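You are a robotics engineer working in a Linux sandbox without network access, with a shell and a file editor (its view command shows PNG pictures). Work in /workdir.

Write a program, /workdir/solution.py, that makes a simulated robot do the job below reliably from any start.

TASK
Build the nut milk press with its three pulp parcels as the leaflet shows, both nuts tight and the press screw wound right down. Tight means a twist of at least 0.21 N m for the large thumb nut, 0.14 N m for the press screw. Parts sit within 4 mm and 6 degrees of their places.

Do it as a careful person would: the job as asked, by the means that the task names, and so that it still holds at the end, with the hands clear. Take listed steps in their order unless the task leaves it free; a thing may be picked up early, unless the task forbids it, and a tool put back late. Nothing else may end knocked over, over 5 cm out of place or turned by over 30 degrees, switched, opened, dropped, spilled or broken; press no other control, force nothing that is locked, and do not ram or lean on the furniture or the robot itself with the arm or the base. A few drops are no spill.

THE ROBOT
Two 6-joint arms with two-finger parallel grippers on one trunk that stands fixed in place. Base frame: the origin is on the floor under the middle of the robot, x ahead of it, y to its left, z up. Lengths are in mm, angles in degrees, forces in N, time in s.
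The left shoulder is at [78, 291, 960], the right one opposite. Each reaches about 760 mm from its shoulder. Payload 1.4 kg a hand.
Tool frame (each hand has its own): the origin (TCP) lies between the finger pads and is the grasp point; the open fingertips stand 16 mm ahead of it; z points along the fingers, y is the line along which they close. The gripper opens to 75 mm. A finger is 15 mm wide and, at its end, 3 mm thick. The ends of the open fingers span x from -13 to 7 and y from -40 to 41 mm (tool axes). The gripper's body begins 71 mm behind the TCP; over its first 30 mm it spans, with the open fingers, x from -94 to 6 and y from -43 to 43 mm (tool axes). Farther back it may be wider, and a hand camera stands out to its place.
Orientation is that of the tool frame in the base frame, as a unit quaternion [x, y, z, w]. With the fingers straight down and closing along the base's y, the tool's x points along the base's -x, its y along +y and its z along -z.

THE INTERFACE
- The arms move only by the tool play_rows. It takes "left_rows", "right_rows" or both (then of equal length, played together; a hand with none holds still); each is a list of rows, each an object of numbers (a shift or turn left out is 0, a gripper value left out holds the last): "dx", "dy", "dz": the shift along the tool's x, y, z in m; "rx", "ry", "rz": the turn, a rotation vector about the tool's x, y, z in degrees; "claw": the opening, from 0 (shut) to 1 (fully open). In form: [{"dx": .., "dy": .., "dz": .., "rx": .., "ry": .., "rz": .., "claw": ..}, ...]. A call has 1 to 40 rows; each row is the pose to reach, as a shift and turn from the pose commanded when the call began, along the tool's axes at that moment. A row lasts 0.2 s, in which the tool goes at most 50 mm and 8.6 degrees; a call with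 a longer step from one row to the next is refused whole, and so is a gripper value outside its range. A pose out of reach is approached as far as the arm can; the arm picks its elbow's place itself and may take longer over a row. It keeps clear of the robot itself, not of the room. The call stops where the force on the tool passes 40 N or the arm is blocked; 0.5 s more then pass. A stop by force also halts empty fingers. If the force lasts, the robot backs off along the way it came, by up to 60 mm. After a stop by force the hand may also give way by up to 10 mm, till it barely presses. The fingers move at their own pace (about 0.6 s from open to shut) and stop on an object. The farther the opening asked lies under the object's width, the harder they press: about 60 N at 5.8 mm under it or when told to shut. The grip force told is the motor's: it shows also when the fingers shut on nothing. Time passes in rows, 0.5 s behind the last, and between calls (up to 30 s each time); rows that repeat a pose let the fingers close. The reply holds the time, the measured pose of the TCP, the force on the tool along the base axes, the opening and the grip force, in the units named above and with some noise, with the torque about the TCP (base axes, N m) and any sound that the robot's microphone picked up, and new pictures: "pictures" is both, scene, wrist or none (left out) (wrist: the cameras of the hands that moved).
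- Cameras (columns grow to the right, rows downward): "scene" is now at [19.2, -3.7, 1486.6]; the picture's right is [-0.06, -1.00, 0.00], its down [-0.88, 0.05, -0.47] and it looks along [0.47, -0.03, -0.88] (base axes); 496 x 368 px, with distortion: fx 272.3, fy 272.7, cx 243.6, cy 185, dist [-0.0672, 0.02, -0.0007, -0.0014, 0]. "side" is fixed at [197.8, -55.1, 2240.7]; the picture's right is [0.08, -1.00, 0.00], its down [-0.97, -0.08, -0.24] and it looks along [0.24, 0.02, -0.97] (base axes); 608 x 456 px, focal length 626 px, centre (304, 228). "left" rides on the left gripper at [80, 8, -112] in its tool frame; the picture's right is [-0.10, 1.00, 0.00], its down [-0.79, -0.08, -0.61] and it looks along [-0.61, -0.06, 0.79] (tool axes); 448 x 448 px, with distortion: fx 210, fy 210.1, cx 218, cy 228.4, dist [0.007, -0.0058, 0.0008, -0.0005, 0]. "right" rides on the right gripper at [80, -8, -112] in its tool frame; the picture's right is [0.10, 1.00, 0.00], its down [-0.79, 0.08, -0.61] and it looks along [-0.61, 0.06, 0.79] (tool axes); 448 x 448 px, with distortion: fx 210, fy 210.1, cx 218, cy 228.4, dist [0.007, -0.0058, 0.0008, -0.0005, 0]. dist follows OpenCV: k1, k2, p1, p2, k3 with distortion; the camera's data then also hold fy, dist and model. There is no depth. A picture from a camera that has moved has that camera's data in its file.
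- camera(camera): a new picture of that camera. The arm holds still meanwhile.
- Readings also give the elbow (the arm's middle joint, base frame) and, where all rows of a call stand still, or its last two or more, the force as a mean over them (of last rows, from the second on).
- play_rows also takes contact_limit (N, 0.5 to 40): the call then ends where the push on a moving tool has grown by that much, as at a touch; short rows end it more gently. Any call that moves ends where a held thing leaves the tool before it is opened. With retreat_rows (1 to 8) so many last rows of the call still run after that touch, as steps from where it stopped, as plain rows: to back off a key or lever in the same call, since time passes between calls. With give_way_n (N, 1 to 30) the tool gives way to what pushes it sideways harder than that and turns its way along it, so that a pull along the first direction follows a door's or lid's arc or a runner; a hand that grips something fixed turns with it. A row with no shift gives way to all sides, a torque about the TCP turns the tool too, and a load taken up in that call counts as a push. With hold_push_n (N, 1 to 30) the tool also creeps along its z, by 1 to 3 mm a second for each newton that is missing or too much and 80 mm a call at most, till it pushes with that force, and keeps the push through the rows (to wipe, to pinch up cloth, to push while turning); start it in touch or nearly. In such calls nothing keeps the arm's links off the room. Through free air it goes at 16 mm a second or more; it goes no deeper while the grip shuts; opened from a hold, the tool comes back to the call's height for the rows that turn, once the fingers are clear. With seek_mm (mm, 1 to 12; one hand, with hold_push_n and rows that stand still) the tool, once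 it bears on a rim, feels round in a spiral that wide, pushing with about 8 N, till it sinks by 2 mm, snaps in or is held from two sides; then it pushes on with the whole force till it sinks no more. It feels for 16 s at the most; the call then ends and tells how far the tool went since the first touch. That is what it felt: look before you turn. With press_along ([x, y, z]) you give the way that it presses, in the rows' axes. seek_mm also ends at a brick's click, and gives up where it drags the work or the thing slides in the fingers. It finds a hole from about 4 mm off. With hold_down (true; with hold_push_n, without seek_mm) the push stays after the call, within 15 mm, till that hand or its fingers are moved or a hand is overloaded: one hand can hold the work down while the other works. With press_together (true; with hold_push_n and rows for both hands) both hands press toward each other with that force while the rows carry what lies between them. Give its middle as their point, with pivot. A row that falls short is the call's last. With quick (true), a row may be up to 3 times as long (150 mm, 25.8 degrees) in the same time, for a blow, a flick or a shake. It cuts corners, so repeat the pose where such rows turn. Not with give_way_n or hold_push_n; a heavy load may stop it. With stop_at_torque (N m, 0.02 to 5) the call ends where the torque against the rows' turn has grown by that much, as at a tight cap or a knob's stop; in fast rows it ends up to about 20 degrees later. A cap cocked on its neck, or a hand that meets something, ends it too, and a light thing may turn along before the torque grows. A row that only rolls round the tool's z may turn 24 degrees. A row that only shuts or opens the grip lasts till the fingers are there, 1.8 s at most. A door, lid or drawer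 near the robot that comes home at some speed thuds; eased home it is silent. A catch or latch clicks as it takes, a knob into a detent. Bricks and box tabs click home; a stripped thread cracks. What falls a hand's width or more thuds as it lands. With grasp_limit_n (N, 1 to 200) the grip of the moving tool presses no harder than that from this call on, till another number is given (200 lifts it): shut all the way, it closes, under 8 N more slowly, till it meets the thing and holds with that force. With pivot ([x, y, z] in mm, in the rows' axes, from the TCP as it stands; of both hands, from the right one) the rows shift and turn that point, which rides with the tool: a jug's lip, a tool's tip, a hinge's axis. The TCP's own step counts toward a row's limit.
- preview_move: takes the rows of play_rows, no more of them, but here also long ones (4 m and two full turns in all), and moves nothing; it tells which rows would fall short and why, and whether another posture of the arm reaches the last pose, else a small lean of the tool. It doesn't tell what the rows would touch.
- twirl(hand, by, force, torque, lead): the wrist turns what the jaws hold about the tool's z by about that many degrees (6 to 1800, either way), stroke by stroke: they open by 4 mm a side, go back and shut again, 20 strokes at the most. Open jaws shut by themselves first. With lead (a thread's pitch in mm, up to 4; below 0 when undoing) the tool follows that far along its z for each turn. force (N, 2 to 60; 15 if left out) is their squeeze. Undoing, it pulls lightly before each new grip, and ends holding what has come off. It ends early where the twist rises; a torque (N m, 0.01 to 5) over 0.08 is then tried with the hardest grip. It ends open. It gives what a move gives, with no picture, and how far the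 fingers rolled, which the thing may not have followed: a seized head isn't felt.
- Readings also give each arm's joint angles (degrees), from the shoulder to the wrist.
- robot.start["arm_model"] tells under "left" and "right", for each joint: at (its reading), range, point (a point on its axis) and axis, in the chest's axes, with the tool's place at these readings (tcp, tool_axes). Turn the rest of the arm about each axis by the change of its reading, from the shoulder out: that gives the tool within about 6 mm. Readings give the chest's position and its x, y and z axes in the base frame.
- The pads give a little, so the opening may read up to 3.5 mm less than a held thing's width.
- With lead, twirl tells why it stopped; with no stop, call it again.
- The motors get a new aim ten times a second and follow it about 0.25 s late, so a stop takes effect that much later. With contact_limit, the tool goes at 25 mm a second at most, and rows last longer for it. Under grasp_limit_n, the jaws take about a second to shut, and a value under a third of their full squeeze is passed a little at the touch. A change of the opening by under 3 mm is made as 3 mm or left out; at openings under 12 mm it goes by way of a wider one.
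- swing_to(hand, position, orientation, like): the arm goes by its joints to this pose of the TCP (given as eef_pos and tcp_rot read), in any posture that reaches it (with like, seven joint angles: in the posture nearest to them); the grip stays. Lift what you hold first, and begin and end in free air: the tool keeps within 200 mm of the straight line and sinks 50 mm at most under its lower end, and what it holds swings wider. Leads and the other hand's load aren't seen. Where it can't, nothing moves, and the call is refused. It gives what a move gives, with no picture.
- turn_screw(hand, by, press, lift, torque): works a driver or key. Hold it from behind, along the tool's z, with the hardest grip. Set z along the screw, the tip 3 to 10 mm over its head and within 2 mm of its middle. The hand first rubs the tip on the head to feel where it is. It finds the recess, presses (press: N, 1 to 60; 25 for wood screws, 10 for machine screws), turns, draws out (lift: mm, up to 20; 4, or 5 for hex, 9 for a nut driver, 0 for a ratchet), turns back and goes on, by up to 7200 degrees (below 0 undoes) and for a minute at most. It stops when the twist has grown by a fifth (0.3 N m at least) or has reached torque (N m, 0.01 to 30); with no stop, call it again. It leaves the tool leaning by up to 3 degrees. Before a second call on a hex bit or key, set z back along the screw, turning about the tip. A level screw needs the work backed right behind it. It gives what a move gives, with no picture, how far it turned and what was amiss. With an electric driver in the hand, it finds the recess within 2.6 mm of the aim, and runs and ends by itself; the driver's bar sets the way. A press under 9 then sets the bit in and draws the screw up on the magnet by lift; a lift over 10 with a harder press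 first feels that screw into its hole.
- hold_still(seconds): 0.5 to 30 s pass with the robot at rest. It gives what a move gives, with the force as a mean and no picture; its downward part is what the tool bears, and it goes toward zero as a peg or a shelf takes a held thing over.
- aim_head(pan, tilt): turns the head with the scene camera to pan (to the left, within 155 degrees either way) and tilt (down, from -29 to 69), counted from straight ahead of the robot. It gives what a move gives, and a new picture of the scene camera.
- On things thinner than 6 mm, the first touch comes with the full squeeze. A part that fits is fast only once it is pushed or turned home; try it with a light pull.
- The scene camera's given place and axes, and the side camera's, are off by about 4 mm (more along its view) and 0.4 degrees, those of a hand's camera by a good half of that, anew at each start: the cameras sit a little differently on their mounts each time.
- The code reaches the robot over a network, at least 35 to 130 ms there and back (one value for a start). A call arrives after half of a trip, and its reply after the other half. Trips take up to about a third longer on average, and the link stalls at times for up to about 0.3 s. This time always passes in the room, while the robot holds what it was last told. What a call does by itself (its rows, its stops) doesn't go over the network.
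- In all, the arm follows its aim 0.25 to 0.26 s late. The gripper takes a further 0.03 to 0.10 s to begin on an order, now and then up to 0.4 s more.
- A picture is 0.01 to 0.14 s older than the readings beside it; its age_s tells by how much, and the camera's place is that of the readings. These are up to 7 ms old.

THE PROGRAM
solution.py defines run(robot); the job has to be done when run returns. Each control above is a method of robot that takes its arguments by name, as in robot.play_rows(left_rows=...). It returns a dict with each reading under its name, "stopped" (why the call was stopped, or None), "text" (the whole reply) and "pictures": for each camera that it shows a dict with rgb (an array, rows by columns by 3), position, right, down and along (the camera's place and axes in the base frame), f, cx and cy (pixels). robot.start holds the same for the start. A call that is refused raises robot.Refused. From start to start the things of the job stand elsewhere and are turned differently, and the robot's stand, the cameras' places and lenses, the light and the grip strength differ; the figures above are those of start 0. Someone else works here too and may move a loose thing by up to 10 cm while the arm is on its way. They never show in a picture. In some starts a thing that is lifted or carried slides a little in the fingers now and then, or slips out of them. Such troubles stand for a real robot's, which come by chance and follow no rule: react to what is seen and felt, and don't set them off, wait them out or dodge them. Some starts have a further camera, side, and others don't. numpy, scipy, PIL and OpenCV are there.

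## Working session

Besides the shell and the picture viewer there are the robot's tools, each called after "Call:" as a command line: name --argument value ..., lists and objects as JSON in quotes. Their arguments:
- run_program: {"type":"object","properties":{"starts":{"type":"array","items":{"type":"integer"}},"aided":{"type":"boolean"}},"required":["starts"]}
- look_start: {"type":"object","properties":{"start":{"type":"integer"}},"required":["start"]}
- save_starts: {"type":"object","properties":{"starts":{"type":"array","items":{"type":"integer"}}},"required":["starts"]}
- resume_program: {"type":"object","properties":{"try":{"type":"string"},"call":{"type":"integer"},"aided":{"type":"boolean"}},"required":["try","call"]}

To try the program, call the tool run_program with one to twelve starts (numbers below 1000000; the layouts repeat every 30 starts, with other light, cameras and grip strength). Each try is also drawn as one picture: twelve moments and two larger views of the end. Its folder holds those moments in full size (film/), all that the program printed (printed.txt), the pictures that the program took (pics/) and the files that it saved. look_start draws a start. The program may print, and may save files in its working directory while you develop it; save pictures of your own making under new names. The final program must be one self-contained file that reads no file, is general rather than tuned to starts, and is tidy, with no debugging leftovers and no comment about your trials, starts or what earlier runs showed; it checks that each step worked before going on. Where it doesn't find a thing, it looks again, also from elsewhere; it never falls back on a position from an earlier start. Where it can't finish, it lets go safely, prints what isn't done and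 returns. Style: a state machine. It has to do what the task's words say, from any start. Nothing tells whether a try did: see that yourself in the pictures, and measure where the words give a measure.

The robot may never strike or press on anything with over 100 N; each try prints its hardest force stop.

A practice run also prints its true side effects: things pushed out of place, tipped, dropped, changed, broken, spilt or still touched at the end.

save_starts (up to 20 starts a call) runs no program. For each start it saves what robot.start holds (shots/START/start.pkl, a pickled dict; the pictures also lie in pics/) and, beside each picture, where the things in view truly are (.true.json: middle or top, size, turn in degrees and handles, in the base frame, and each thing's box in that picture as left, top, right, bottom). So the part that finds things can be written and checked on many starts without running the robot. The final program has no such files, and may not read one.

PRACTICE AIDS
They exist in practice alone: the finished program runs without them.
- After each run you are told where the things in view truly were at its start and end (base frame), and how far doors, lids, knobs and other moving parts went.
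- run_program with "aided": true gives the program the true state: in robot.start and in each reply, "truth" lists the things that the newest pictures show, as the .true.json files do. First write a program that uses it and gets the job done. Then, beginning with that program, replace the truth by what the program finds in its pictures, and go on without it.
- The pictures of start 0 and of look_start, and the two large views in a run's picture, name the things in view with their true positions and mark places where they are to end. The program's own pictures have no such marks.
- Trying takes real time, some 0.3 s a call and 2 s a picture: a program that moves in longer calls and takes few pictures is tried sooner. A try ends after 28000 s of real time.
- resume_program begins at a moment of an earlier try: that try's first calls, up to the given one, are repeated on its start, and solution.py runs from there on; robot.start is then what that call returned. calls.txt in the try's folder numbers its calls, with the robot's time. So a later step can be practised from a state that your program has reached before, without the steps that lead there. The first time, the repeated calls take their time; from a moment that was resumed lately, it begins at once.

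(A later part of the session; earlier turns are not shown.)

Call:
run_program --starts '[126,127,128,129,130,131,132,133,134,135,136,137]' --aided true

```text
start 126: the program ran to its end; ended at 3390 s after 2102 calls; force stops 1, the hardest at 40 N; side effects: none; picture: runs/027_start126/film.png
truly, at the start (base frame, mm): press base middle [556.0, 98.0, 846.0], turned -88.0 degrees; catch cup middle [329.0, 297.0, 758.0], turned -70.0 degrees; brass sieve middle [354.0, -8.0, 752.0], turned 90.0 degrees; drip pan middle [669.0, -138.0, 748.0], turned -81.0 degrees; short drain rack middle [743.0, -302.0, 745.0], turned -70.0 degrees; pulp parcel middle [485.0, -85.0, 748.0], turned -4.0 degrees; long press rack middle [467.0, 439.0, 744.0], turned -88.0 degrees; pulp parcel middle [501.0, -160.0, 748.0], turned 2.0 degrees; long press rack middle [581.0, 397.0, 744.0], turned -90.0 degrees; pulp parcel middle [493.0, -322.0, 748.0], turned 139.0 degrees; pressing board middle [661.0, 404.0, 748.0], turned -90.0 degrees; red thrust block middle [319.0, 418.0, 748.0], turned -125.0 degrees; green cross bar middle [398.0, 375.0, 747.0], turned -90.0 degrees; steel collar middle [414.0, 29.0, 744.0], turned -98.0 degrees; steel collar middle [487.0, -237.0, 744.0], turned -153.0 degrees; large thumb nut middle [337.0, -159.0, 747.0], turned -20.0 degrees
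truly, at the end (base frame, mm): press base middle [394.0, 331.0, 846.0], turned -83.0 degrees; catch cup middle [331.0, 323.0, 772.0], turned -64.0 degrees; brass sieve middle [330.0, 323.0, 790.0], turned 142.0 degrees; drip pan middle [403.0, 332.0, 816.0], turned -83.0 degrees; short drain rack middle [421.0, 334.0, 817.0], turned -84.0 degrees; pulp parcel middle [424.0, 333.0, 830.0], turned -84.0 degrees; long press rack middle [421.0, 333.0, 866.0], turned -84.0 degrees; pulp parcel middle [422.0, 334.0, 854.0], turned 96.0 degrees; long press rack middle [422.0, 334.0, 842.0], turned 97.0 degrees; pulp parcel middle [421.0, 335.0, 878.0], turned -83.0 degrees; pressing board middle [420.0, 334.0, 894.0], turned 97.0 degrees; red thrust block middle [419.0, 334.0, 906.0], turned 156.0 degrees; green cross bar middle [420.0, 335.0, 925.0], turned 96.0 degrees; steel collar middle [409.0, 431.0, 936.0], turned -62.0 degrees; steel collar middle [432.0, 238.0, 936.0], turned -67.0 degrees; large thumb nut middle [410.0, 430.0, 947.0], turned 126.0 degrees
<111> Trouble: the left arm was stopped: stopped in row 8 (left hand): the held thing left the tool; the commanded pose is now the measured one
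<286> Step 1 done: cup
<329> Step 2 done: sieve
<338> Trouble: the right arm was stopped: stopped in row 4 (right hand): the force on the tool passed its limit at 40 N (the readings are from after the stop); the commanded pose is now the measured one
<375> Trouble: the pan has been moved
<397> Trouble: the fingers do not get down beside the pan
<425> Trouble: the jaws missed the pan
<453> Trouble: the jaws missed the pan
<476> Trouble: the fingers do not get down beside the pan
<522> Step 3 done: pan
<537> Trouble: the short rack has been moved
<553> Trouble: the right arm does not reach along a line
<630> Step 4 done: short rack
<693> Step 5 done: parcel
<747> Step 6 done: rack
<807> Step 7 done: parcel
<861> Step 8 done: rack
<925> Step 9 done: parcel
<957> Trouble: the fingers do not get down beside the board
<980> Trouble: the fingers do not get down beside the board
<1003> Trouble: the fingers do not get down beside the board
<1022> Trouble: the fingers do not get down beside the board
<1052> Trouble: the base is not where it was
<1170> Step 10 done: board
<1209> Step 11 done: block
<1226> Trouble: the jaws missed the bar
<1313> Step 12 done: bar
<1354> Step 13 done: collar
<1440> Step 14 done: collar
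<1679> Step 15 done: nut
<1932> Step 16 done: nut
<1936> Trouble: the screw has been moved
<1948> Trouble: the screw has been moved
<2099> Step 17 done: screw
<2102> The press is built.
END 17

start 127: the program ran to its end; ended at 2629 s after 1598 calls; force stops 0; side effects: none; picture: runs/027_start127/film.png
truly, at the start (base frame, mm): press base middle [626.0, 50.0, 846.0], turned -80.0 degrees; catch cup middle [323.0, -124.0, 758.0], turned -176.0 degrees; brass sieve middle [431.0, -2.0, 752.0], turned -170.0 degrees; drip pan middle [651.0, -201.0, 748.0], turned -102.0 degrees; short drain rack middle [687.0, -401.0, 745.0], turned -1.0 degrees; pulp parcel middle [499.0, -139.0, 748.0], turned -10.0 degrees; long press rack middle [480.0, 351.0, 744.0], turned -91.0 degrees; pulp parcel middle [474.0, -222.0, 748.0], turned 8.0 degrees; long press rack middle [567.0, 350.0, 744.0], turned -91.0 degrees; pulp parcel middle [541.0, -351.0, 748.0], turned 10.0 degrees; pressing board middle [701.0, 353.0, 748.0], turned 77.0 degrees; red thrust block middle [341.0, -38.0, 748.0], turned -43.0 degrees; green cross bar middle [366.0, 326.0, 747.0], turned -102.0 degrees; steel collar middle [364.0, 15.0, 744.0], turned -86.0 degrees; steel collar middle [445.0, 180.0, 744.0], turned 29.0 degrees; large thumb nut middle [379.0, -215.0, 747.0], turned 4.0 degrees
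truly, at the end (base frame, mm): press base middle [354.0, 333.0, 846.0], turned -79.0 degrees; catch cup middle [292.0, 321.0, 772.0], turned 148.0 degrees; brass sieve middle [291.0, 321.0, 790.0], turned -36.0 degrees; drip pan middle [362.0, 334.0, 816.0], turned -79.0 degrees; short drain rack middle [381.0, 338.0, 817.0], turned 101.0 degrees; pulp parcel middle [383.0, 335.0, 830.0], turned 100.0 degrees; long press rack middle [381.0, 339.0, 866.0], turned 101.0 degrees; pulp parcel middle [381.0, 340.0, 854.0], turned -79.0 degrees; long press rack middle [382.0, 338.0, 842.0], turned -79.0 degrees; pulp parcel middle [381.0, 339.0, 878.0], turned -79.0 degrees; pressing board middle [380.0, 339.0, 894.0], turned -80.0 degrees; red thrust block middle [379.0, 337.0, 906.0], turned 12.0 degrees; green cross bar middle [380.0, 337.0, 925.0], turned 101.0 degrees; steel collar middle [363.0, 433.0, 936.0], turned -61.0 degrees; steel collar middle [398.0, 242.0, 936.0], turned 99.0 degrees; large thumb nut middle [363.0, 433.0, 947.0], turned 166.0 degrees
<97> Trouble: the bar has been moved
<214> Trouble: the left arm was stopped: out of reach
<227> Trouble: the base is not where it was
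<266> Step 1 done: cup
<304> Step 2 done: sieve
<370> Step 3 done: pan
<438> Step 4 done: short rack
<474> Trouble: the left arm was stopped: stopped in row 6 (left hand): the held thing left the tool; the commanded pose is now the measured one
<524> Step 5 done: parcel
<567> Step 6 done: rack
<585> Trouble: the jaws missed the parcel
<612> Trouble: the right arm was stopped: stopped in row 3 (right hand): the held thing left the tool; the commanded pose is now the measured one
<679> Step 7 done: parcel
<725> Step 8 done: rack
<780> Step 9 done: parcel
<857> Step 10 done: board
<891> Step 11 done: block
<951> Step 12 done: bar
<987> Step 13 done: collar
<1029> Step 14 done: collar
<1247> Step 15 done: nut
<1463> Step 16 done: nut
<1595> Step 17 done: screw
<1598> The press is built.
END 17

start 128: the program ran to its end; ended at 349 s after 205 calls; force stops 0; side effects: none; picture: runs/027_start128/film.png
truly, at the start (base frame, mm): press base middle [574.0, 53.0, 846.0], turned 83.0 degrees; catch cup middle [374.0, -148.0, 758.0], turned 106.0 degrees; brass sieve middle [386.0, -54.0, 752.0], turned -95.0 degrees; drip pan middle [633.0, -199.0, 748.0], turned -88.0 degrees; short drain rack middle [749.0, -372.0, 745.0], turned -171.0 degrees; pulp parcel middle [484.0, -141.0, 748.0], turned -5.0 degrees; long press rack middle [481.0, 343.0, 744.0], turned -88.0 degrees; pulp parcel middle [480.0, -235.0, 748.0], turned -1.0 degrees; long press rack middle [575.0, 322.0, 744.0], turned -89.0 degrees; pulp parcel middle [559.0, -345.0, 748.0], turned 94.0 degrees; pressing board middle [664.0, 380.0, 748.0], turned -87.0 degrees; red thrust block middle [402.0, 16.0, 748.0], turned -93.0 degrees; green cross bar middle [378.0, 398.0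, 747.0], turned -87.0 degrees; steel collar middle [339.0, -273.0, 744.0], turned 140.0 degrees; steel collar middle [749.0, -280.0, 744.0], turned -58.0 degrees; large thumb nut middle [393.0, -276.0, 747.0], turned -67.0 degrees
truly, at the end (base frame, mm): press base middle [432.0, 363.0, 846.0], turned 111.0 degrees; catch cup middle [374.0, -148.0, 758.0], turned 106.0 degrees; brass sieve middle [386.0, -54.0, 752.0], turned -95.0 degrees; drip pan middle [633.0, -199.0, 748.0], turned -88.0 degrees; short drain rack middle [749.0, -372.0, 745.0], turned -171.0 degrees; pulp parcel middle [484.0, -141.0, 748.0], turned -5.0 degrees; long press rack middle [430.0, 567.0, 744.0], turned 180.0 degrees; pulp parcel middle [480.0, -235.0, 748.0], turned -1.0 degrees; long press rack middle [627.0, 555.0, 744.0], turned 45.0 degrees; pulp parcel middle [559.0, -345.0, 748.0], turned 94.0 degrees; pressing board middle [664.0, 380.0, 748.0], turned -87.0 degrees; red thrust block middle [402.0, 16.0, 748.0], turned -93.0 degrees; green cross bar middle [428.0, 636.0, 747.0], turned 180.0 degrees; steel collar middle [339.0, -273.0, 744.0], turned 140.0 degrees; steel collar middle [749.0, -280.0, 744.0], turned -58.0 degrees; large thumb nut middle [393.0, -276.0, 747.0], turned -67.0 degrees
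<182> Trouble: no grip on the post
<185> Trouble: no grip on the post
<188> Trouble: no grip on the post
<191> Trouble: no grip on the post
<194> Trouble: no grip on the post
<197> Trouble: no grip on the post
<200> Trouble: no grip on the post
<203> Trouble: no grip on the post
<205> Not done: cup, sieve, pan, short rack, parcel, rack, parcel, rack, parcel, board, block, bar, collar, collar, nut, nut, screw
END 0

start 129: the program ran to its end; ended at 373 s after 213 calls; force stops 0; side effects: none; picture: runs/027_start129/film.png
truly, at the start (base frame, mm): press base middle [510.0, 203.0, 846.0], turned -92.0 degrees; catch cup middle [356.0, 170.0, 758.0], turned -90.0 degrees; brass sieve middle [361.0, -253.0, 752.0], turned 117.0 degrees; drip pan middle [659.0, -44.0, 748.0], turned -69.0 degrees; short drain rack middle [671.0, -201.0, 745.0], turned 173.0 degrees; pulp parcel middle [401.0, 21.0, 748.0], turned 11.0 degrees; long press rack middle [277.0, 257.0, 744.0], turned 95.0 degrees; pulp parcel middle [413.0, -88.0, 748.0], turned 10.0 degrees; long press rack middle [513.0, 465.0, 744.0], turned -90.0 degrees; pulp parcel middle [493.0, -202.0, 748.0], turned -89.0 degrees; pressing board middle [598.0, 460.0, 748.0], turned -90.0 degrees; red thrust block middle [341.0, 104.0, 748.0], turned -10.0 degrees; green cross bar middle [372.0, 561.0, 747.0], turned 134.0 degrees; steel collar middle [427.0, -174.0, 744.0], turned 143.0 degrees; steel collar middle [381.0, -178.0, 744.0], turned -88.0 degrees; large thumb nut middle [312.0, -25.0, 747.0], turned -22.0 degrees
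truly, at the end (base frame, mm): press base middle [336.0, 417.0, 846.0], turned -62.0 degrees; catch cup middle [356.0, 170.0, 758.0], turned -90.0 degrees; brass sieve middle [361.0, -253.0, 752.0], turned 117.0 degrees; drip pan middle [659.0, -44.0, 748.0], turned -69.0 degrees; short drain rack middle [671.0, -201.0, 745.0], turned 173.0 degrees; pulp parcel middle [401.0, 21.0, 748.0], turned 11.0 degrees; long press rack middle [605.0, 697.0, 744.0], turned 170.0 degrees; pulp parcel middle [413.0, -88.0, 748.0], turned 10.0 degrees; long press rack middle [331.0, 727.0, 744.0], turned 165.0 degrees; pulp parcel middle [493.0, -202.0, 748.0], turned -89.0 degrees; pressing board middle [393.0, 634.0, 748.0], turned -168.0 degrees; red thrust block middle [341.0, 104.0, 748.0], turned -10.0 degrees; green cross bar middle [265.0, -158.0, 747.0], turned 90.0 degrees; steel collar middle [427.0, -174.0, 744.0], turned 143.0 degrees; steel collar middle [381.0, -178.0, 744.0], turned -88.0 degrees; large thumb nut middle [312.0, -25.0, 747.0], turned -22.0 degrees
<162> Trouble: the base is not where it was
<193> Trouble: no grip on the post
<196> Trouble: no grip on the post
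<199> Trouble: no grip on the post
<202> Trouble: no grip on the post
<205> Trouble: no grip on the post
<208> Trouble: no grip on the post
<211> Trouble: no grip on the post
<213> Not done: cup, sieve, pan, short rack, parcel, rack, parcel, rack, parcel, board, block, bar, collar, collar, nut, nut, screw
END 0

start 130: the program ran to its end; ended at 2494 s after 1664 calls; force stops 0; side effects: none; picture: runs/027_start130/film.png
truly, at the start (base frame, mm): press base middle [556.0, 159.0, 846.0], turned 177.0 degrees; catch cup middle [329.0, 276.0, 758.0], turned -160.0 degrees; brass sieve middle [303.0, -302.0, 752.0], turned 57.0 degrees; drip pan middle [603.0, -38.0, 748.0], turned -10.0 degrees; short drain rack middle [674.0, -253.0, 745.0], turned -159.0 degrees; pulp parcel middle [384.0, -23.0, 748.0], turned 10.0 degrees; long press rack middle [430.0, 425.0, 744.0], turned -88.0 degrees; pulp parcel middle [426.0, -124.0, 748.0], turned -3.0 degrees; long press rack middle [521.0, 427.0, 744.0], turned -90.0 degrees; pulp parcel middle [441.0, -200.0, 748.0], turned 2.0 degrees; pressing board middle [647.0, 464.0, 748.0], turned -118.0 degrees; red thrust block middle [289.0, 19.0, 748.0], turned -60.0 degrees; green cross bar middle [334.0, 489.0, 747.0], turned -102.0 degrees; steel collar middle [292.0, 108.0, 744.0], turned -47.0 degrees; steel collar middle [346.0, 72.0, 744.0], turned -177.0 degrees; large thumb nut middle [337.0, -102.0, 747.0], turned -69.0 degrees
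truly, at the end (base frame, mm): press base middle [419.0, 409.0, 846.0], turned 115.0 degrees; catch cup middle [474.0, 434.0, 772.0], turned -88.0 degrees; brass sieve middle [473.0, 433.0, 790.0], turned 38.0 degrees; drip pan middle [410.0, 404.0, 816.0], turned 115.0 degrees; short drain rack middle [392.0, 397.0, 817.0], turned -65.0 degrees; pulp parcel middle [396.0, 397.0, 830.0], turned 115.0 degrees; long press rack middle [395.0, 397.0, 866.0], turned 115.0 degrees; pulp parcel middle [396.0, 397.0, 854.0], turned -65.0 degrees; long press rack middle [395.0, 397.0, 842.0], turned 115.0 degrees; pulp parcel middle [395.0, 397.0, 878.0], turned -65.0 degrees; pressing board middle [394.0, 397.0, 894.0], turned 115.0 degrees; red thrust block middle [393.0, 398.0, 906.0], turned -4.0 degrees; green cross bar middle [394.0, 396.0, 925.0], turned 115.0 degrees; steel collar middle [434.0, 309.0, 936.0], turned -8.0 degrees; steel collar middle [354.0, 485.0, 936.0], turned -106.0 degrees; large thumb nut middle [435.0, 309.0, 947.0], turned -35.0 degrees
<221> Step 1 done: cup
<279> Step 2 done: sieve
<342> Step 3 done: pan
<405> Step 4 done: short rack
<436> Step 5 done: parcel
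<484> Step 6 done: rack
<541> Step 7 done: parcel
<641> Trouble: the rack does not go in
<660> Trouble: the rack has been moved
<715> Step 8 done: rack
<772> Step 9 done: parcel
<841> Step 10 done: board
<874> Step 11 done: block
<943> Step 12 done: bar
<980> Step 13 done: collar
<1026> Step 14 done: collar
<1281> Step 15 done: nut
<1492> Step 16 done: nut
<1662> Step 17 done: screw
<1664> The press is built.
END 17

start 131: the program ran to its end; ended at 328 s after 198 calls; force stops 0; side effects: none; picture: runs/027_start131/film.png
truly, at the start (base frame, mm): press base middle [525.0, 56.0, 846.0], turned -88.0 degrees; catch cup middle [368.0, -19.0, 758.0], turned 112.0 degrees; brass sieve middle [275.0, -80.0, 752.0], turned -49.0 degrees; drip pan middle [602.0, -170.0, 748.0], turned -88.0 degrees; short drain rack middle [634.0, -324.0, 745.0], turned -35.0 degrees; pulp parcel middle [446.0, -119.0, 748.0], turned 4.0 degrees; long press rack middle [433.0, 314.0, 744.0], turned -89.0 degrees; pulp parcel middle [452.0, -196.0, 748.0], turned 3.0 degrees; long press rack middle [519.0, 315.0, 744.0], turned -89.0 degrees; pulp parcel middle [452.0, -290.0, 748.0], turned 29.0 degrees; pressing board middle [643.0, 353.0, 748.0], turned -86.0 degrees; red thrust block middle [303.0, 151.0, 748.0], turned -175.0 degrees; green cross bar middle [310.0, 311.0, 747.0], turned 59.0 degrees; steel collar middle [312.0, -325.0, 744.0], turned -52.0 degrees; steel collar middle [347.0, -139.0, 744.0], turned 18.0 degrees; large thumb nut middle [334.0, -260.0, 747.0], turned -118.0 degrees
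truly, at the end (base frame, mm): press base middle [384.0, 322.0, 846.0], turned -77.0 degrees; catch cup middle [368.0, -19.0, 758.0], turned 112.0 degrees; brass sieve middle [275.0, -80.0, 752.0], turned -49.0 degrees; drip pan middle [602.0, -170.0, 748.0], turned -88.0 degrees; short drain rack middle [634.0, -324.0, 745.0], turned -35.0 degrees; pulp parcel middle [446.0, -119.0, 748.0], turned 4.0 degrees; long press rack middle [456.0, 527.0, 744.0], turned 0.0 degrees; pulp parcel middle [452.0, -196.0, 748.0], turned 3.0 degrees; long press rack middle [290.0, 595.0, 744.0], turned -90.0 degrees; pulp parcel middle [452.0, -290.0, 748.0], turned 29.0 degrees; pressing board middle [643.0, 353.0, 748.0], turned -86.0 degrees; red thrust block middle [303.0, 151.0, 748.0], turned -175.0 degrees; green cross bar middle [454.0, 596.0, 747.0], turned 0.0 degrees; steel collar middle [312.0, -325.0, 744.0], turned -52.0 degrees; steel collar middle [347.0, -139.0, 744.0], turned 18.0 degrees; large thumb nut middle [334.0, -260.0, 747.0], turned -118.0 degrees
<56> Trouble: the rack has been moved
<178> Trouble: no grip on the post
<181> Trouble: no grip on the post
<184> Trouble: no grip on the post
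<187> Trouble: no grip on the post
<190> Trouble: no grip on the post
<193> Trouble: no grip on the post
<196> Trouble: no grip on the post
<198> Not done: cup, sieve, pan, short rack, parcel, rack, parcel, rack, parcel, board, block, bar, collar, collar, nut, nut, screw
END 0

start 132: the program ran to its end; ended at 2350 s after 1505 calls; force stops 0; side effects: none; picture: runs/027_start132/film.png
truly, at the start (base frame, mm): press base middle [506.0, 189.0, 846.0], turned -89.0 degrees; catch cup middle [354.0, 149.0, 758.0], turned -87.0 degrees; brass sieve middle [264.0, 123.0, 752.0], turned 48.0 degrees; drip pan middle [579.0, -24.0, 748.0], turned -85.0 degrees; short drain rack middle [612.0, -191.0, 745.0], turned -124.0 degrees; pulp parcel middle [392.0, 21.0, 748.0], turned -6.0 degrees; long press rack middle [428.0, 456.0, 744.0], turned -87.0 degrees; pulp parcel middle [434.0, -72.0, 748.0], turned 2.0 degrees; long press rack middle [514.0, 465.0, 744.0], turned -91.0 degrees; pulp parcel middle [429.0, -165.0, 748.0], turned 0.0 degrees; pressing board middle [612.0, 461.0, 748.0], turned -100.0 degrees; red thrust block middle [285.0, 227.0, 748.0], turned 5.0 degrees; green cross bar middle [327.0, 490.0, 747.0], turned -98.0 degrees; steel collar middle [289.0, 27.0, 744.0], turned 1.0 degrees; steel collar middle [303.0, 326.0, 744.0], turned 14.0 degrees; large thumb nut middle [334.0, -87.0, 747.0], turned -82.0 degrees
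truly, at the end (base frame, mm): press base middle [354.0, 402.0, 846.0], turned -74.0 degrees; catch cup middle [294.0, 384.0, 772.0], turned -39.0 degrees; brass sieve middle [292.0, 384.0, 790.0], turned 111.0 degrees; drip pan middle [362.0, 405.0, 816.0], turned -74.0 degrees; short drain rack middle [379.0, 409.0, 817.0], turned -74.0 degrees; pulp parcel middle [383.0, 410.0, 830.0], turned 106.0 degrees; long press rack middle [381.0, 411.0, 842.0], turned -74.0 degrees; pulp parcel middle [381.0, 411.0, 854.0], turned 106.0 degrees; long press rack middle [380.0, 410.0, 866.0], turned -74.0 degrees; pulp parcel middle [380.0, 410.0, 878.0], turned -74.0 degrees; pressing board middle [380.0, 410.0, 894.0], turned -74.0 degrees; red thrust block middle [379.0, 409.0, 906.0], turned 6.0 degrees; green cross bar middle [380.0, 410.0, 925.0], turned -74.0 degrees; steel collar middle [353.0, 503.0, 936.0], turned 108.0 degrees; steel collar middle [407.0, 317.0, 936.0], turned 25.0 degrees; large thumb nut middle [353.0, 503.0, 947.0], turned 152.0 degrees
<273> Step 1 done: cup
<310> Step 2 done: sieve
<366> Step 3 done: pan
<422> Step 4 done: short rack
<456> Step 5 done: parcel
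<507> Step 6 done: rack
<565> Step 7 done: parcel
<616> Step 8 done: rack
<675> Step 9 done: parcel
<751> Step 10 done: board
<781> Step 11 done: block
<851> Step 12 done: bar
<885> Step 13 done: collar
<933> Step 14 done: collar
<1117> Step 15 done: nut
<1342> Step 16 done: nut
<1503> Step 17 done: screw
<1505> The press is built.
END 17

start 133: the program ran to its end; ended at 398 s after 291 calls; force stops 0; side effects: press pan is still touched; picture: runs/027_start133/film.png
truly, at the start (base frame, mm): press base middle [514.0, 135.0, 846.0], turned -89.0 degrees; catch cup middle [288.0, 321.0, 758.0], turned -157.0 degrees; brass sieve middle [273.0, 22.0, 752.0], turned -101.0 degrees; drip pan middle [588.0, -72.0, 748.0], turned -90.0 degrees; short drain rack middle [682.0, -253.0, 745.0], turned -92.0 degrees; pulp parcel middle [447.0, -32.0, 748.0], turned -1.0 degrees; long press rack middle [436.0, 420.0, 744.0], turned -98.0 degrees; pulp parcel middle [442.0, -143.0, 748.0], turned -6.0 degrees; long press rack middle [530.0, 434.0, 744.0], turned 89.0 degrees; pulp parcel middle [470.0, -276.0, 748.0], turned -116.0 degrees; pressing board middle [659.0, 362.0, 748.0], turned 91.0 degrees; red thrust block middle [330.0, 115.0, 748.0], turned 14.0 degrees; green cross bar middle [352.0, 539.0, 747.0], turned -94.0 degrees; steel collar middle [352.0, -62.0, 744.0], turned 106.0 degrees; steel collar middle [314.0, -175.0, 744.0], turned -111.0 degrees; large thumb nut middle [342.0, -8.0, 747.0], turned 97.0 degrees
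truly, at the end (base frame, mm): press base middle [382.0, 372.0, 846.0], turned -75.0 degrees; catch cup middle [321.0, 356.0, 772.0], turned -142.0 degrees; brass sieve middle [320.0, 356.0, 790.0], turned -25.0 degrees; drip pan middle [555.0, -41.0, 805.0], turned -91.0 degrees; short drain rack middle [682.0, -253.0, 745.0], turned -92.0 degrees; pulp parcel middle [447.0, -32.0, 748.0], turned -1.0 degrees; long press rack middle [589.0, 606.0, 744.0], turned -44.0 degrees; pulp parcel middle [442.0, -143.0, 748.0], turned -6.0 degrees; long press rack middle [290.0, 629.0, 744.0], turned 90.0 degrees; pulp parcel middle [470.0, -276.0, 748.0], turned -116.0 degrees; pressing board middle [660.0, 363.0, 748.0], turned 92.0 degrees; red thrust block middle [330.0, 115.0, 748.0], turned 14.0 degrees; green cross bar middle [362.0, 660.0, 747.0], turned -91.0 degrees; steel collar middle [352.0, -62.0, 744.0], turned 106.0 degrees; steel collar middle [314.0, -175.0, 744.0], turned -111.0 degrees; large thumb nut middle [342.0, -8.0, 747.0], turned 97.0 degrees
<226> Step 1 done: cup
<263> Step 2 done: sieve
<278> Trouble: out of the left arm's reach
<283> Trouble: out of the left arm's reach
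<284> Trouble: out of the left arm's reach
<286> Trouble: out of the left arm's reach
<287> Trouble: out of the left arm's reach
<288> Trouble: out of the left arm's reach
<289> Trouble: out of the left arm's reach
<290> Trouble: out of the left arm's reach
<291> Not done: pan, short rack, parcel, rack, parcel, rack, parcel, board, block, bar, collar, collar, nut, nut, screw
END 2

start 134: the program ran to its end; ended at 2844 s after 1846 calls; force stops 1, the hardest at 40 N; side effects: none; picture: runs/027_start134/film.png
truly, at the start (base frame, mm): press base middle [595.0, 144.0, 846.0], turned 92.0 degrees; catch cup middle [278.0, 33.0, 758.0], turned -177.0 degrees; brass sieve middle [332.0, -285.0, 752.0], turned 87.0 degrees; drip pan middle [589.0, -89.0, 748.0], turned -100.0 degrees; short drain rack middle [696.0, -265.0, 745.0], turned 61.0 degrees; pulp parcel middle [431.0, -33.0, 748.0], turned -13.0 degrees; long press rack middle [426.0, 432.0, 744.0], turned -89.0 degrees; pulp parcel middle [425.0, -127.0, 748.0], turned 0.0 degrees; long press rack middle [514.0, 409.0, 744.0], turned -92.0 degrees; pulp parcel middle [441.0, -200.0, 748.0], turned 2.0 degrees; pressing board middle [625.0, 415.0, 748.0], turned -108.0 degrees; red thrust block middle [344.0, 90.0, 748.0], turned 0.0 degrees; green cross bar middle [334.0, 398.0, 747.0], turned -80.0 degrees; steel collar middle [425.0, 38.0, 744.0], turned -156.0 degrees; steel collar middle [413.0, 106.0, 744.0], turned -4.0 degrees; large thumb nut middle [299.0, -31.0, 747.0], turned 102.0 degrees
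truly, at the end (base frame, mm): press base middle [413.0, 435.0, 846.0], turned 113.0 degrees; catch cup middle [469.0, 458.0, 772.0], turned -111.0 degrees; brass sieve middle [470.0, 458.0, 790.0], turned -85.0 degrees; drip pan middle [404.0, 430.0, 816.0], turned 113.0 degrees; short drain rack middle [386.0, 424.0, 817.0], turned 113.0 degrees; pulp parcel middle [390.0, 424.0, 830.0], turned 114.0 degrees; long press rack middle [388.0, 425.0, 866.0], turned 113.0 degrees; pulp parcel middle [389.0, 426.0, 854.0], turned -68.0 degrees; long press rack middle [388.0, 425.0, 842.0], turned 113.0 degrees; pulp parcel middle [388.0, 425.0, 878.0], turned 113.0 degrees; pressing board middle [387.0, 425.0, 894.0], turned 113.0 degrees; red thrust block middle [386.0, 424.0, 906.0], turned 51.0 degrees; green cross bar middle [387.0, 425.0, 925.0], turned 113.0 degrees; steel collar middle [349.0, 514.0, 936.0], turned -135.0 degrees; steel collar middle [425.0, 335.0, 936.0], turned -27.0 degrees; large thumb nut middle [425.0, 335.0, 947.0], turned -126.0 degrees
<267> Step 1 done: cup
<335> Step 2 done: sieve
<432> Step 3 done: pan
<505> Step 4 done: short rack
<541> Step 5 done: parcel
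<582> Step 6 done: rack
<595> Trouble: the right arm was stopped: stopped in row 10 (right hand): the held thing left the tool; the commanded pose is now the measured one
<684> Step 7 done: parcel
<696> Trouble: the fingers do not get down beside the rack
<718> Trouble: the fingers do not get down beside the rack
<737> Trouble: the fingers do not get down beside the rack
<760> Trouble: the fingers do not get down beside the rack
<772> Trouble: the left arm does not reach along a line
<863> Step 8 done: rack
<922> Step 9 done: parcel
<939> Trouble: the jaws missed the board
<967> Trouble: the jaws missed the board
<1034> Step 10 done: board
<1075> Step 11 done: block
<1127> Step 12 done: bar
<1196> Step 13 done: collar
<1239> Trouble: the left arm was stopped: stopped in row 6 (left hand): the force on the tool passed its limit at 40 N (the readings are from after the stop); the commanded pose is now the measured one
<1306> Step 14 done: collar
<1500> Step 15 done: nut
<1712> Step 16 done: nut
<1843> Step 17 done: screw
<1846> The press is built.
END 17

start 135: the program ran to its end; ended at 1674 s after 1132 calls; force stops 0; side effects: none; picture: runs/027_start135/film.png
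truly, at the start (base frame, mm): press base middle [672.0, 96.0, 846.0], turned -93.0 degrees; catch cup middle [487.0, 31.0, 758.0], turned 125.0 degrees; brass sieve middle [363.0, 307.0, 752.0], turned -47.0 degrees; drip pan middle [687.0, -110.0, 748.0], turned 0.0 degrees; short drain rack middle [753.0, -274.0, 745.0], turned -24.0 degrees; pulp parcel middle [476.0, -65.0, 748.0], turned 4.0 degrees; long press rack middle [526.0, 352.0, 744.0], turned -93.0 degrees; pulp parcel middle [534.0, -154.0, 748.0], turned 0.0 degrees; long press rack middle [615.0, 383.0, 744.0], turned -90.0 degrees; pulp parcel middle [575.0, -272.0, 748.0], turned 135.0 degrees; pressing board middle [705.0, 371.0, 748.0], turned -96.0 degrees; red thrust block middle [371.0, 151.0, 748.0], turned -22.0 degrees; green cross bar middle [453.0, 402.0, 747.0], turned -88.0 degrees; steel collar middle [401.0, -337.0, 744.0], turned -82.0 degrees; steel collar middle [388.0, -89.0, 744.0], turned -116.0 degrees; large thumb nut middle [409.0, -196.0, 747.0], turned -105.0 degrees
truly, at the end (base frame, mm): press base middle [396.0, 320.0, 845.0], turned -89.0 degrees; catch cup middle [334.0, 319.0, 770.0], turned -98.0 degrees; brass sieve middle [333.0, 318.0, 788.0], turned -33.0 degrees; drip pan middle [404.0, 321.0, 816.0], turned -89.0 degrees; short drain rack middle [424.0, 322.0, 816.0], turned -89.0 degrees; pulp parcel middle [425.0, 320.0, 829.0], turned -90.0 degrees; long press rack middle [423.0, 322.0, 841.0], turned -89.0 degrees; pulp parcel middle [422.0, 320.0, 853.0], turned -90.0 degrees; long press rack middle [422.0, 321.0, 865.0], turned -89.0 degrees; pulp parcel middle [422.0, 321.0, 877.0], turned 91.0 degrees; pressing board middle [421.0, 320.0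, 893.0], turned -89.0 degrees; red thrust block middle [421.0, 320.0, 905.0], turned 9.0 degrees; green cross bar middle [421.0, 322.0, 924.0], turned -89.0 degrees; steel collar middle [401.0, -337.0, 744.0], turned -82.0 degrees; steel collar middle [419.0, 418.0, 935.0], turned 38.0 degrees; large thumb nut middle [409.0, -196.0, 747.0], turned -105.0 degrees
<303> Step 1 done: cup
<305> Trouble: the sieve has been moved
<356> Step 2 done: sieve
<449> Step 3 done: pan
<475> Trouble: the right arm was stopped: stopped in row 6 (right hand): the held thing left the tool; the commanded pose is now the measured one
<557> Step 4 done: short rack
<621> Step 5 done: parcel
<674> Step 6 done: rack
<741> Step 7 done: parcel
<755> Trouble: the jaws missed the rack
<851> Step 8 done: rack
<910> Step 9 done: parcel
<989> Step 10 done: board
<1028> Step 11 done: block
<1065> Step 12 done: bar
<1108> Step 13 done: collar
<1108> Trouble: no grasp for setting the collar in
<1112> Trouble: no grasp for setting the collar in
<1115> Trouble: no grasp for setting the collar in
<1118> Trouble: no grasp for setting the collar in
<1121> Trouble: no grasp for setting the collar in
<1124> Trouble: no grasp for setting the collar in
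<1127> Trouble: no grasp for setting the collar in
<1130> Trouble: no grasp for setting the collar in
<1132> Not done: collar, nut, nut, screw
END 13

start 136: the program ran to its end; ended at 348 s after 219 calls; force stops 0; side effects: none; picture: runs/027_start136/film.png
truly, at the start (base frame, mm): press base middle [502.0, 147.0, 846.0], turned -81.0 degrees; catch cup middle [225.0, 426.0, 758.0], turned 33.0 degrees; brass sieve middle [239.0, 100.0, 752.0], turned 106.0 degrees; drip pan middle [540.0, -84.0, 748.0], turned 5.0 degrees; short drain rack middle [664.0, -196.0, 745.0], turned 86.0 degrees; pulp parcel middle [314.0, -22.0, 748.0], turned 26.0 degrees; long press rack middle [382.0, 410.0, 744.0], turned -92.0 degrees; pulp parcel middle [391.0, -167.0, 748.0], turned 0.0 degrees; long press rack middle [487.0, 445.0, 744.0], turned 102.0 degrees; pulp parcel middle [332.0, -296.0, 748.0], turned -10.0 degrees; pressing board middle [599.0, 514.0, 748.0], turned -98.0 degrees; red thrust block middle [233.0, 221.0, 748.0], turned -31.0 degrees; green cross bar middle [298.0, 429.0, 747.0], turned -90.0 degrees; steel collar middle [335.0, 99.0, 744.0], turned -69.0 degrees; steel collar middle [234.0, -208.0, 744.0], turned -158.0 degrees; large thumb nut middle [261.0, -108.0, 747.0], turned -108.0 degrees
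truly, at the end (base frame, mm): press base middle [353.0, 379.0, 846.0], turned -59.0 degrees; catch cup middle [226.0, 20.0, 758.0], turned -72.0 degrees; brass sieve middle [239.0, 100.0, 752.0], turned 106.0 degrees; drip pan middle [540.0, -84.0, 748.0], turned 5.0 degrees; short drain rack middle [664.0, -196.0, 745.0], turned 86.0 degrees; pulp parcel middle [314.0, -22.0, 748.0], turned 26.0 degrees; long press rack middle [308.0, 679.0, 744.0], turned -90.0 degrees; pulp parcel middle [391.0, -167.0, 748.0], turned 0.0 degrees; long press rack middle [225.0, 637.0, 744.0], turned 90.0 degrees; pulp parcel middle [332.0, -296.0, 748.0], turned -10.0 degrees; pressing board middle [599.0, 514.0, 748.0], turned -98.0 degrees; red thrust block middle [233.0, 221.0, 748.0], turned -31.0 degrees; green cross bar middle [462.0, 513.0, 747.0], turned 120.0 degrees; steel collar middle [335.0, 99.0, 744.0], turned -69.0 degrees; steel collar middle [234.0, -208.0, 744.0], turned -158.0 degrees; large thumb nut middle [261.0, -108.0, 747.0], turned -108.0 degrees
<196> Trouble: no grip on the post
<199> Trouble: no grip on the post
<202> Trouble: no grip on the post
<205> Trouble: no grip on the post
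<208> Trouble: no grip on the post
<211> Trouble: no grip on the post
<214> Trouble: no grip on the post
<217> Trouble: no grip on the post
<219> Not done: cup, sieve, pan, short rack, parcel, rack, parcel, rack, parcel, board, block, bar, collar, collar, nut, nut, screw
END 0

start 137: the program ran to its end; ended at 2256 s after 1377 calls; force stops 0; side effects: none; picture: runs/027_start137/film.png
truly, at the start (base frame, mm): press base middle [503.0, 166.0, 846.0], turned -8.0 degrees; catch cup middle [299.0, 112.0, 758.0], turned -175.0 degrees; brass sieve middle [223.0, 166.0, 752.0], turned 85.0 degrees; drip pan middle [546.0, -59.0, 748.0], turned 67.0 degrees; short drain rack middle [548.0, -261.0, 745.0], turned 106.0 degrees; pulp parcel middle [342.0, -46.0, 748.0], turned -5.0 degrees; long press rack middle [370.0, 418.0, 744.0], turned -91.0 degrees; pulp parcel middle [400.0, -154.0, 748.0], turned 106.0 degrees; long press rack middle [476.0, 480.0, 744.0], turned -93.0 degrees; pulp parcel middle [379.0, -283.0, 748.0], turned -98.0 degrees; pressing board middle [589.0, 472.0, 748.0], turned 97.0 degrees; red thrust block middle [248.0, 260.0, 748.0], turned 82.0 degrees; green cross bar middle [289.0, 469.0, 747.0], turned -94.0 degrees; steel collar middle [291.0, 23.0, 744.0], turned 70.0 degrees; steel collar middle [288.0, -250.0, 744.0], turned 120.0 degrees; large thumb nut middle [319.0, -149.0, 747.0], turned -122.0 degrees
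truly, at the end (base frame, mm): press base middle [454.0, 200.0, 846.0], turned 81.0 degrees; catch cup middle [513.0, 190.0, 772.0], turned -142.0 degrees; brass sieve middle [512.0, 191.0, 790.0], turned 151.0 degrees; drip pan middle [443.0, 201.0, 816.0], turned 81.0 degrees; short drain rack middle [425.0, 205.0, 817.0], turned -99.0 degrees; pulp parcel middle [429.0, 203.0, 830.0], turned 81.0 degrees; long press rack middle [427.0, 203.0, 842.0], turned 81.0 degrees; pulp parcel middle [427.0, 208.0, 854.0], turned 81.0 degrees; long press rack middle [426.0, 204.0, 866.0], turned 81.0 degrees; pulp parcel middle [427.0, 205.0, 878.0], turned -100.0 degrees; pressing board middle [426.0, 204.0, 894.0], turned 80.0 degrees; red thrust block middle [425.0, 205.0, 906.0], turned 102.0 degrees; green cross bar middle [426.0, 205.0, 925.0], turned 80.0 degrees; steel collar middle [410.0, 109.0, 936.0], turned 162.0 degrees; steel collar middle [442.0, 300.0, 936.0], turned -93.0 degrees; large thumb nut middle [411.0, 109.0, 947.0], turned -130.0 degrees
<214> Step 1 done: cup
<274> Step 2 done: sieve
<310> Step 3 done: pan
<337> Trouble: the left arm was stopped: out of reach
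<375> Step 4 done: short rack
<405> Step 5 done: parcel
<446> Step 6 done: rack
<478> Step 7 done: parcel
<525> Step 8 done: rack
<584> Step 9 done: parcel
<638> Step 10 done: board
<673> Step 11 done: block
<711> Step 12 done: bar
<745> Step 13 done: collar
<802> Step 14 done: collar
<1029> Step 15 done: nut
<1248> Step 16 done: nut
<1374> Step 17 done: screw
<1377> The press is built.
END 17
```

```bash
cd /workdir; for s in 128 129 131 136; do echo "== $s"; grep -E "base|plan|post|tug|Trouble" runs/027_start$s/trace.txt | cut -c1-200 | head -60 | awk '{a[NR]=$0} END{s=NR-100; if(s<1)s=1; for(i=s;i<=NR;i++)print a[i]}' | grep -v place_base | tail -32 | head -24; done
```

```text
== 128
   plan 1111111110 [411.7 356.3] 101.73 []
   post 1 125 55 0.76 14.70
     tug 12.30 (-42+2j) (40-7j) up -2.09 slip (-1+0j) 0.72 [ 2.  -6.7  2.4] [579.3 118.3] 98.41
     tug 12.47 (-35+20j) (36+5j) up -3.07 slip (-0-0j) 0.74 [-0.6 -6.3  3.6] [559.8 139.5] 107.68
     tug 12.97 (-11+50j) (53-0j) up -0.25 slip (-0-0j) 0.37 [-0.1 -0.  -0. ] [544.3 188.5] 104.79
   base [533.1 178.9] 98.12 360 [509.5 432.7]
   plan 1111110 [406.7 353.4] 100.94 []
   post 1 125 55 0.75 14.70
     tug 12.80 (-1+38j) (36-2j) up -2.55 slip (1-0j) 0.77 [-2.   0.9 -1.3] [528.7 214.1] 94.18
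     tug 13.07 (-0+40j) (41+5j) up -4.08 slip (-2-0j) 0.78 [-0.5  5.3 -1.7] [518.3 253.5] 90.78
     tug 12.91 (-35+20j) (41+4j) up -5.06 slip (-2-0j) 0.77 [ 1.5 -4.9  2.7] [496.6 276.5] 100.49
     tug 12.80 (-38+35j) (52+3j) up -4.63 slip (-0-0j) 0.76 [ 1.1 -4.2  1.9] [467.1 315.3] 107.81
     tug 12.76 (-20+35j) (41+1j) up -4.03 slip -0j 0.78 [ 0.2 -2.6  1.2] [448.3 352.3] 109.55
     tug 12.61 (-9+16j) (18+2j) up -3.76 slip -0j 0.78 [ 0.  -0.7  0.5] [438.5 367.6] 110.49
   base [438.5 367.6] 110.49 356 [387.6 351.3]
   plan 0 [413.2 367.7] 102.13 []
Trouble: no grip on the post
   base [438.5 367.6] 110.49 356 [387.6 351.3]
   plan 0 [413.2 367.7] 102.13 []
Trouble: no grip on the post
   base [438.5 367.6] 110.49 356 [387.6 351.3]
   plan 0 [413.2 367.7] 102.13 []
Trouble: no grip on the post
   base [438.5 367.6] 110.49 356 [387.6 351.3]
== 129
     tug 13.61 (-20+35j) (44-0j) up -1.94 slip (-10-3j) 0.53 [ 0.5 -1.4 -0.6] [490.2 343.1] -72.65
     tug 13.16 (-20+35j) (43-1j) up -0.93 slip (-9-4j) 0.56 [ 0.2 -1.2 -1.4] [473.5 381. ] -70.66
     tug 12.83 (-9+16j) (13+1j) up -0.71 slip (-9-4j) 0.56 [-0.5 -1.8 -0.9] [466.8 391.3] -70.45
     tug 13.49 (-35+20j) (40+1j) up -1.41 slip (-7-4j) 0.55 [ 0.3 -1.6 -1.7] [440.8 410.9] -65.34
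     tug 13.54 (-35+20j) (43+6j) up -1.90 slip (-10-7j) 0.54 [ 1.  -0.7  1.8] [415.1 430.4] -57.21
     tug 13.24 (-35-11j) (39+3j) up -3.60 slip (-10-7j) 0.59 [0.8 2.2 1.6] [394.6 422. ] -47.38
   base [394.6 422. ] -47.38 346 [359.  426.6]
   plan 111 [324.4 410.3] -64.44 []
Trouble: the base is not where it was
   base [420.9 439.3] -33.31 344 [365.8 470.3]
   plan 1111 [305.4 419.7] -56.09 []
   post 1 125 60 0.78 14.80
     tug 12.88 (-39-2j) (36+19j) up -0.78 slip (-3-1j) 0.79 [ 0.9  3.2 -2.1] [390.4 435. ] -41.90
     tug 13.24 (-35+20j) (32+8j) up -0.21 slip (-3-1j) 0.81 [-0.9  2.8 -1.7] [361.3 449.8] -45.59
     tug 14.16 (-35-20j) (44+8j) up -1.09 slip (-3+0j) 0.78 [-1.6  4.9 -2. ] [339.5 437.6] -57.17
     tug 13.73 (-9-16j) (22-0j) up -3.80 slip (-3-0j) 0.82 [ 0.1 -0.5  0.4] [333.1 423.8] -61.32
   base [333.1 423.8] -61.32 338 [335.3 348.1]
   plan 1 [318.9 427.3] -64.28 []
Trouble: no grip on the post
   base [333.1 423.8] -61.32 338 [335.3 348.1]
   plan 1 [318.9 427.3] -64.28 []
Trouble: no grip on the post
   base [333.1 423.8] -61.32 338 [335.3 348.1]
   plan 1 [318.9 427.3] -64.28 []
== 131
     tug 13.82 (-20+35j) (37+2j) up -0.14 slip (-6+0j) 0.73 [0.5 1.  0.7] [511.2 181.9] -75.94
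     tug 14.14 (-20+35j) (42+1j) up -0.33 slip (-6-0j) 0.74 [0.6 1.4 1. ] [497.8 217.5] -70.94
     tug 13.92 (-20+35j) (40+2j) up -0.35 slip (-6-1j) 0.74 [1.1 2.7 1.7] [484.9 252.4] -65.90
     tug 13.88 (-35+20j) (37+4j) up -2.43 slip (-6-2j) 0.71 [0.7 2.1 1.1] [463.4 270.3] -58.66
     tug 14.23 (-20+35j) (39+2j) up -0.15 slip (-6-2j) 0.75 [0.5 2.5 1.9] [448.1 304.8] -55.35
   base [448.1 304.8] -55.35 344 [369.9 470.1]
   plan 11111 [339.5 343.9] -76.06 []
   post 1 125 60 0.83 14.60
     tug 14.37 (-35+22j) (33+18j) up -2.36 slip (-2-0j) 0.81 [ 0.   2.6 -1.8] [418.5 313.7] -62.00
     tug 15.34 (-35+20j) (35+15j) up -2.79 slip (-1-0j) 0.79 [-0.2  5.3 -2.2] [391.9 327.4] -70.43
     tug 15.94 (-18+0j) (23+9j) up -3.57 slip (-0-0j) 0.80 [ 0.1  2.4 -1. ] [378.2 324.7] -76.66
   base [378.2 324.7] -76.66 350 [346.6 373.2]
   plan 1 [350.5 330.6] -84.43 []
Trouble: no grip on the post
   base [378.2 324.7] -76.66 350 [346.6 373.2]
   plan 1 [350.5 330.6] -84.43 []
Trouble: no grip on the post
   base [378.2 324.7] -76.66 350 [346.6 373.2]
   plan 1 [350.5 330.6] -84.43 []
Trouble: no grip on the post
   base [378.2 324.7] -76.66 350 [346.6 373.2]
   plan 1 [350.5 330.6] -84.43 []
Trouble: no grip on the post
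   base [378.2 324.7] -76.66 350 [346.6 373.2]
== 136
     tug 11.33 (-20+35j) (34-0j) up -1.04 slip (1-0j) 0.73 [2.  4.6 1.4] [453.8 258. ] -56.13
     tug 12.01 (-20+35j) (37+2j) up -0.12 slip (-1-0j) 0.66 [0.8 7.2 4.7] [443.1 292.2] -50.37
   base [443.1 292.2] -50.37 358 [353.1 471. ]
   plan 00111 [321.7 395.1] -59.90 []
   post 0 125 55 0.77 14.70
     tug 12.41 (-22+34j) (38+2j) up -2.20 slip (-2-1j) 0.73 [1.3 5.2 2.6] [428.5 326.4] -46.99
     tug 12.72 (-18+31j) (33+1j) up -1.79 slip (-2-1j) 0.71 [2.  4.7 3. ] [415.5 356.3] -44.05
     tug 13.13 (35-20j) (45-2j) up 0.03 slip (-2-1j) 0.73 [-1.7 -1.  -0.9] [446.  328.8] -48.68
   base [446.  328.8] -48.68 360 [363.4 471.7]
   plan 1111 [312.6 402.6] -58.57 []
   post 1 125 60 0.80 14.00
     tug 12.58 (-33+19j) (30+14j) up 0.15 slip (-4-0j) 0.77 [ 0.3  2.6 -1.5] [416.7 339.4] -53.72
     tug 13.61 (-20+35j) (48-8j) up -0.02 slip (-4-0j) 0.78 [ 1.4 -0.6  0.4] [394.  377.4] -48.49
     tug 12.64 (-49+16j) (47+22j) up -1.33 slip (-6-0j) 0.78 [-2.2  2.8 -2.7] [353.6 385.4] -59.16
   base [353.6 385.4] -59.16 356 [324.5 367.7]
   plan 1 [321.7 393.2] -65.53 []
Trouble: no grip on the post
   base [353.6 385.4] -59.16 356 [324.5 367.7]
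   plan 1 [321.7 393.2] -65.53 []
Trouble: no grip on the post
   base [353.6 385.4] -59.16 356 [324.5 367.7]
   plan 1 [321.7 393.2] -65.53 []
Trouble: no grip on the post
   base [353.6 385.4] -59.16 356 [324.5 367.7]
```

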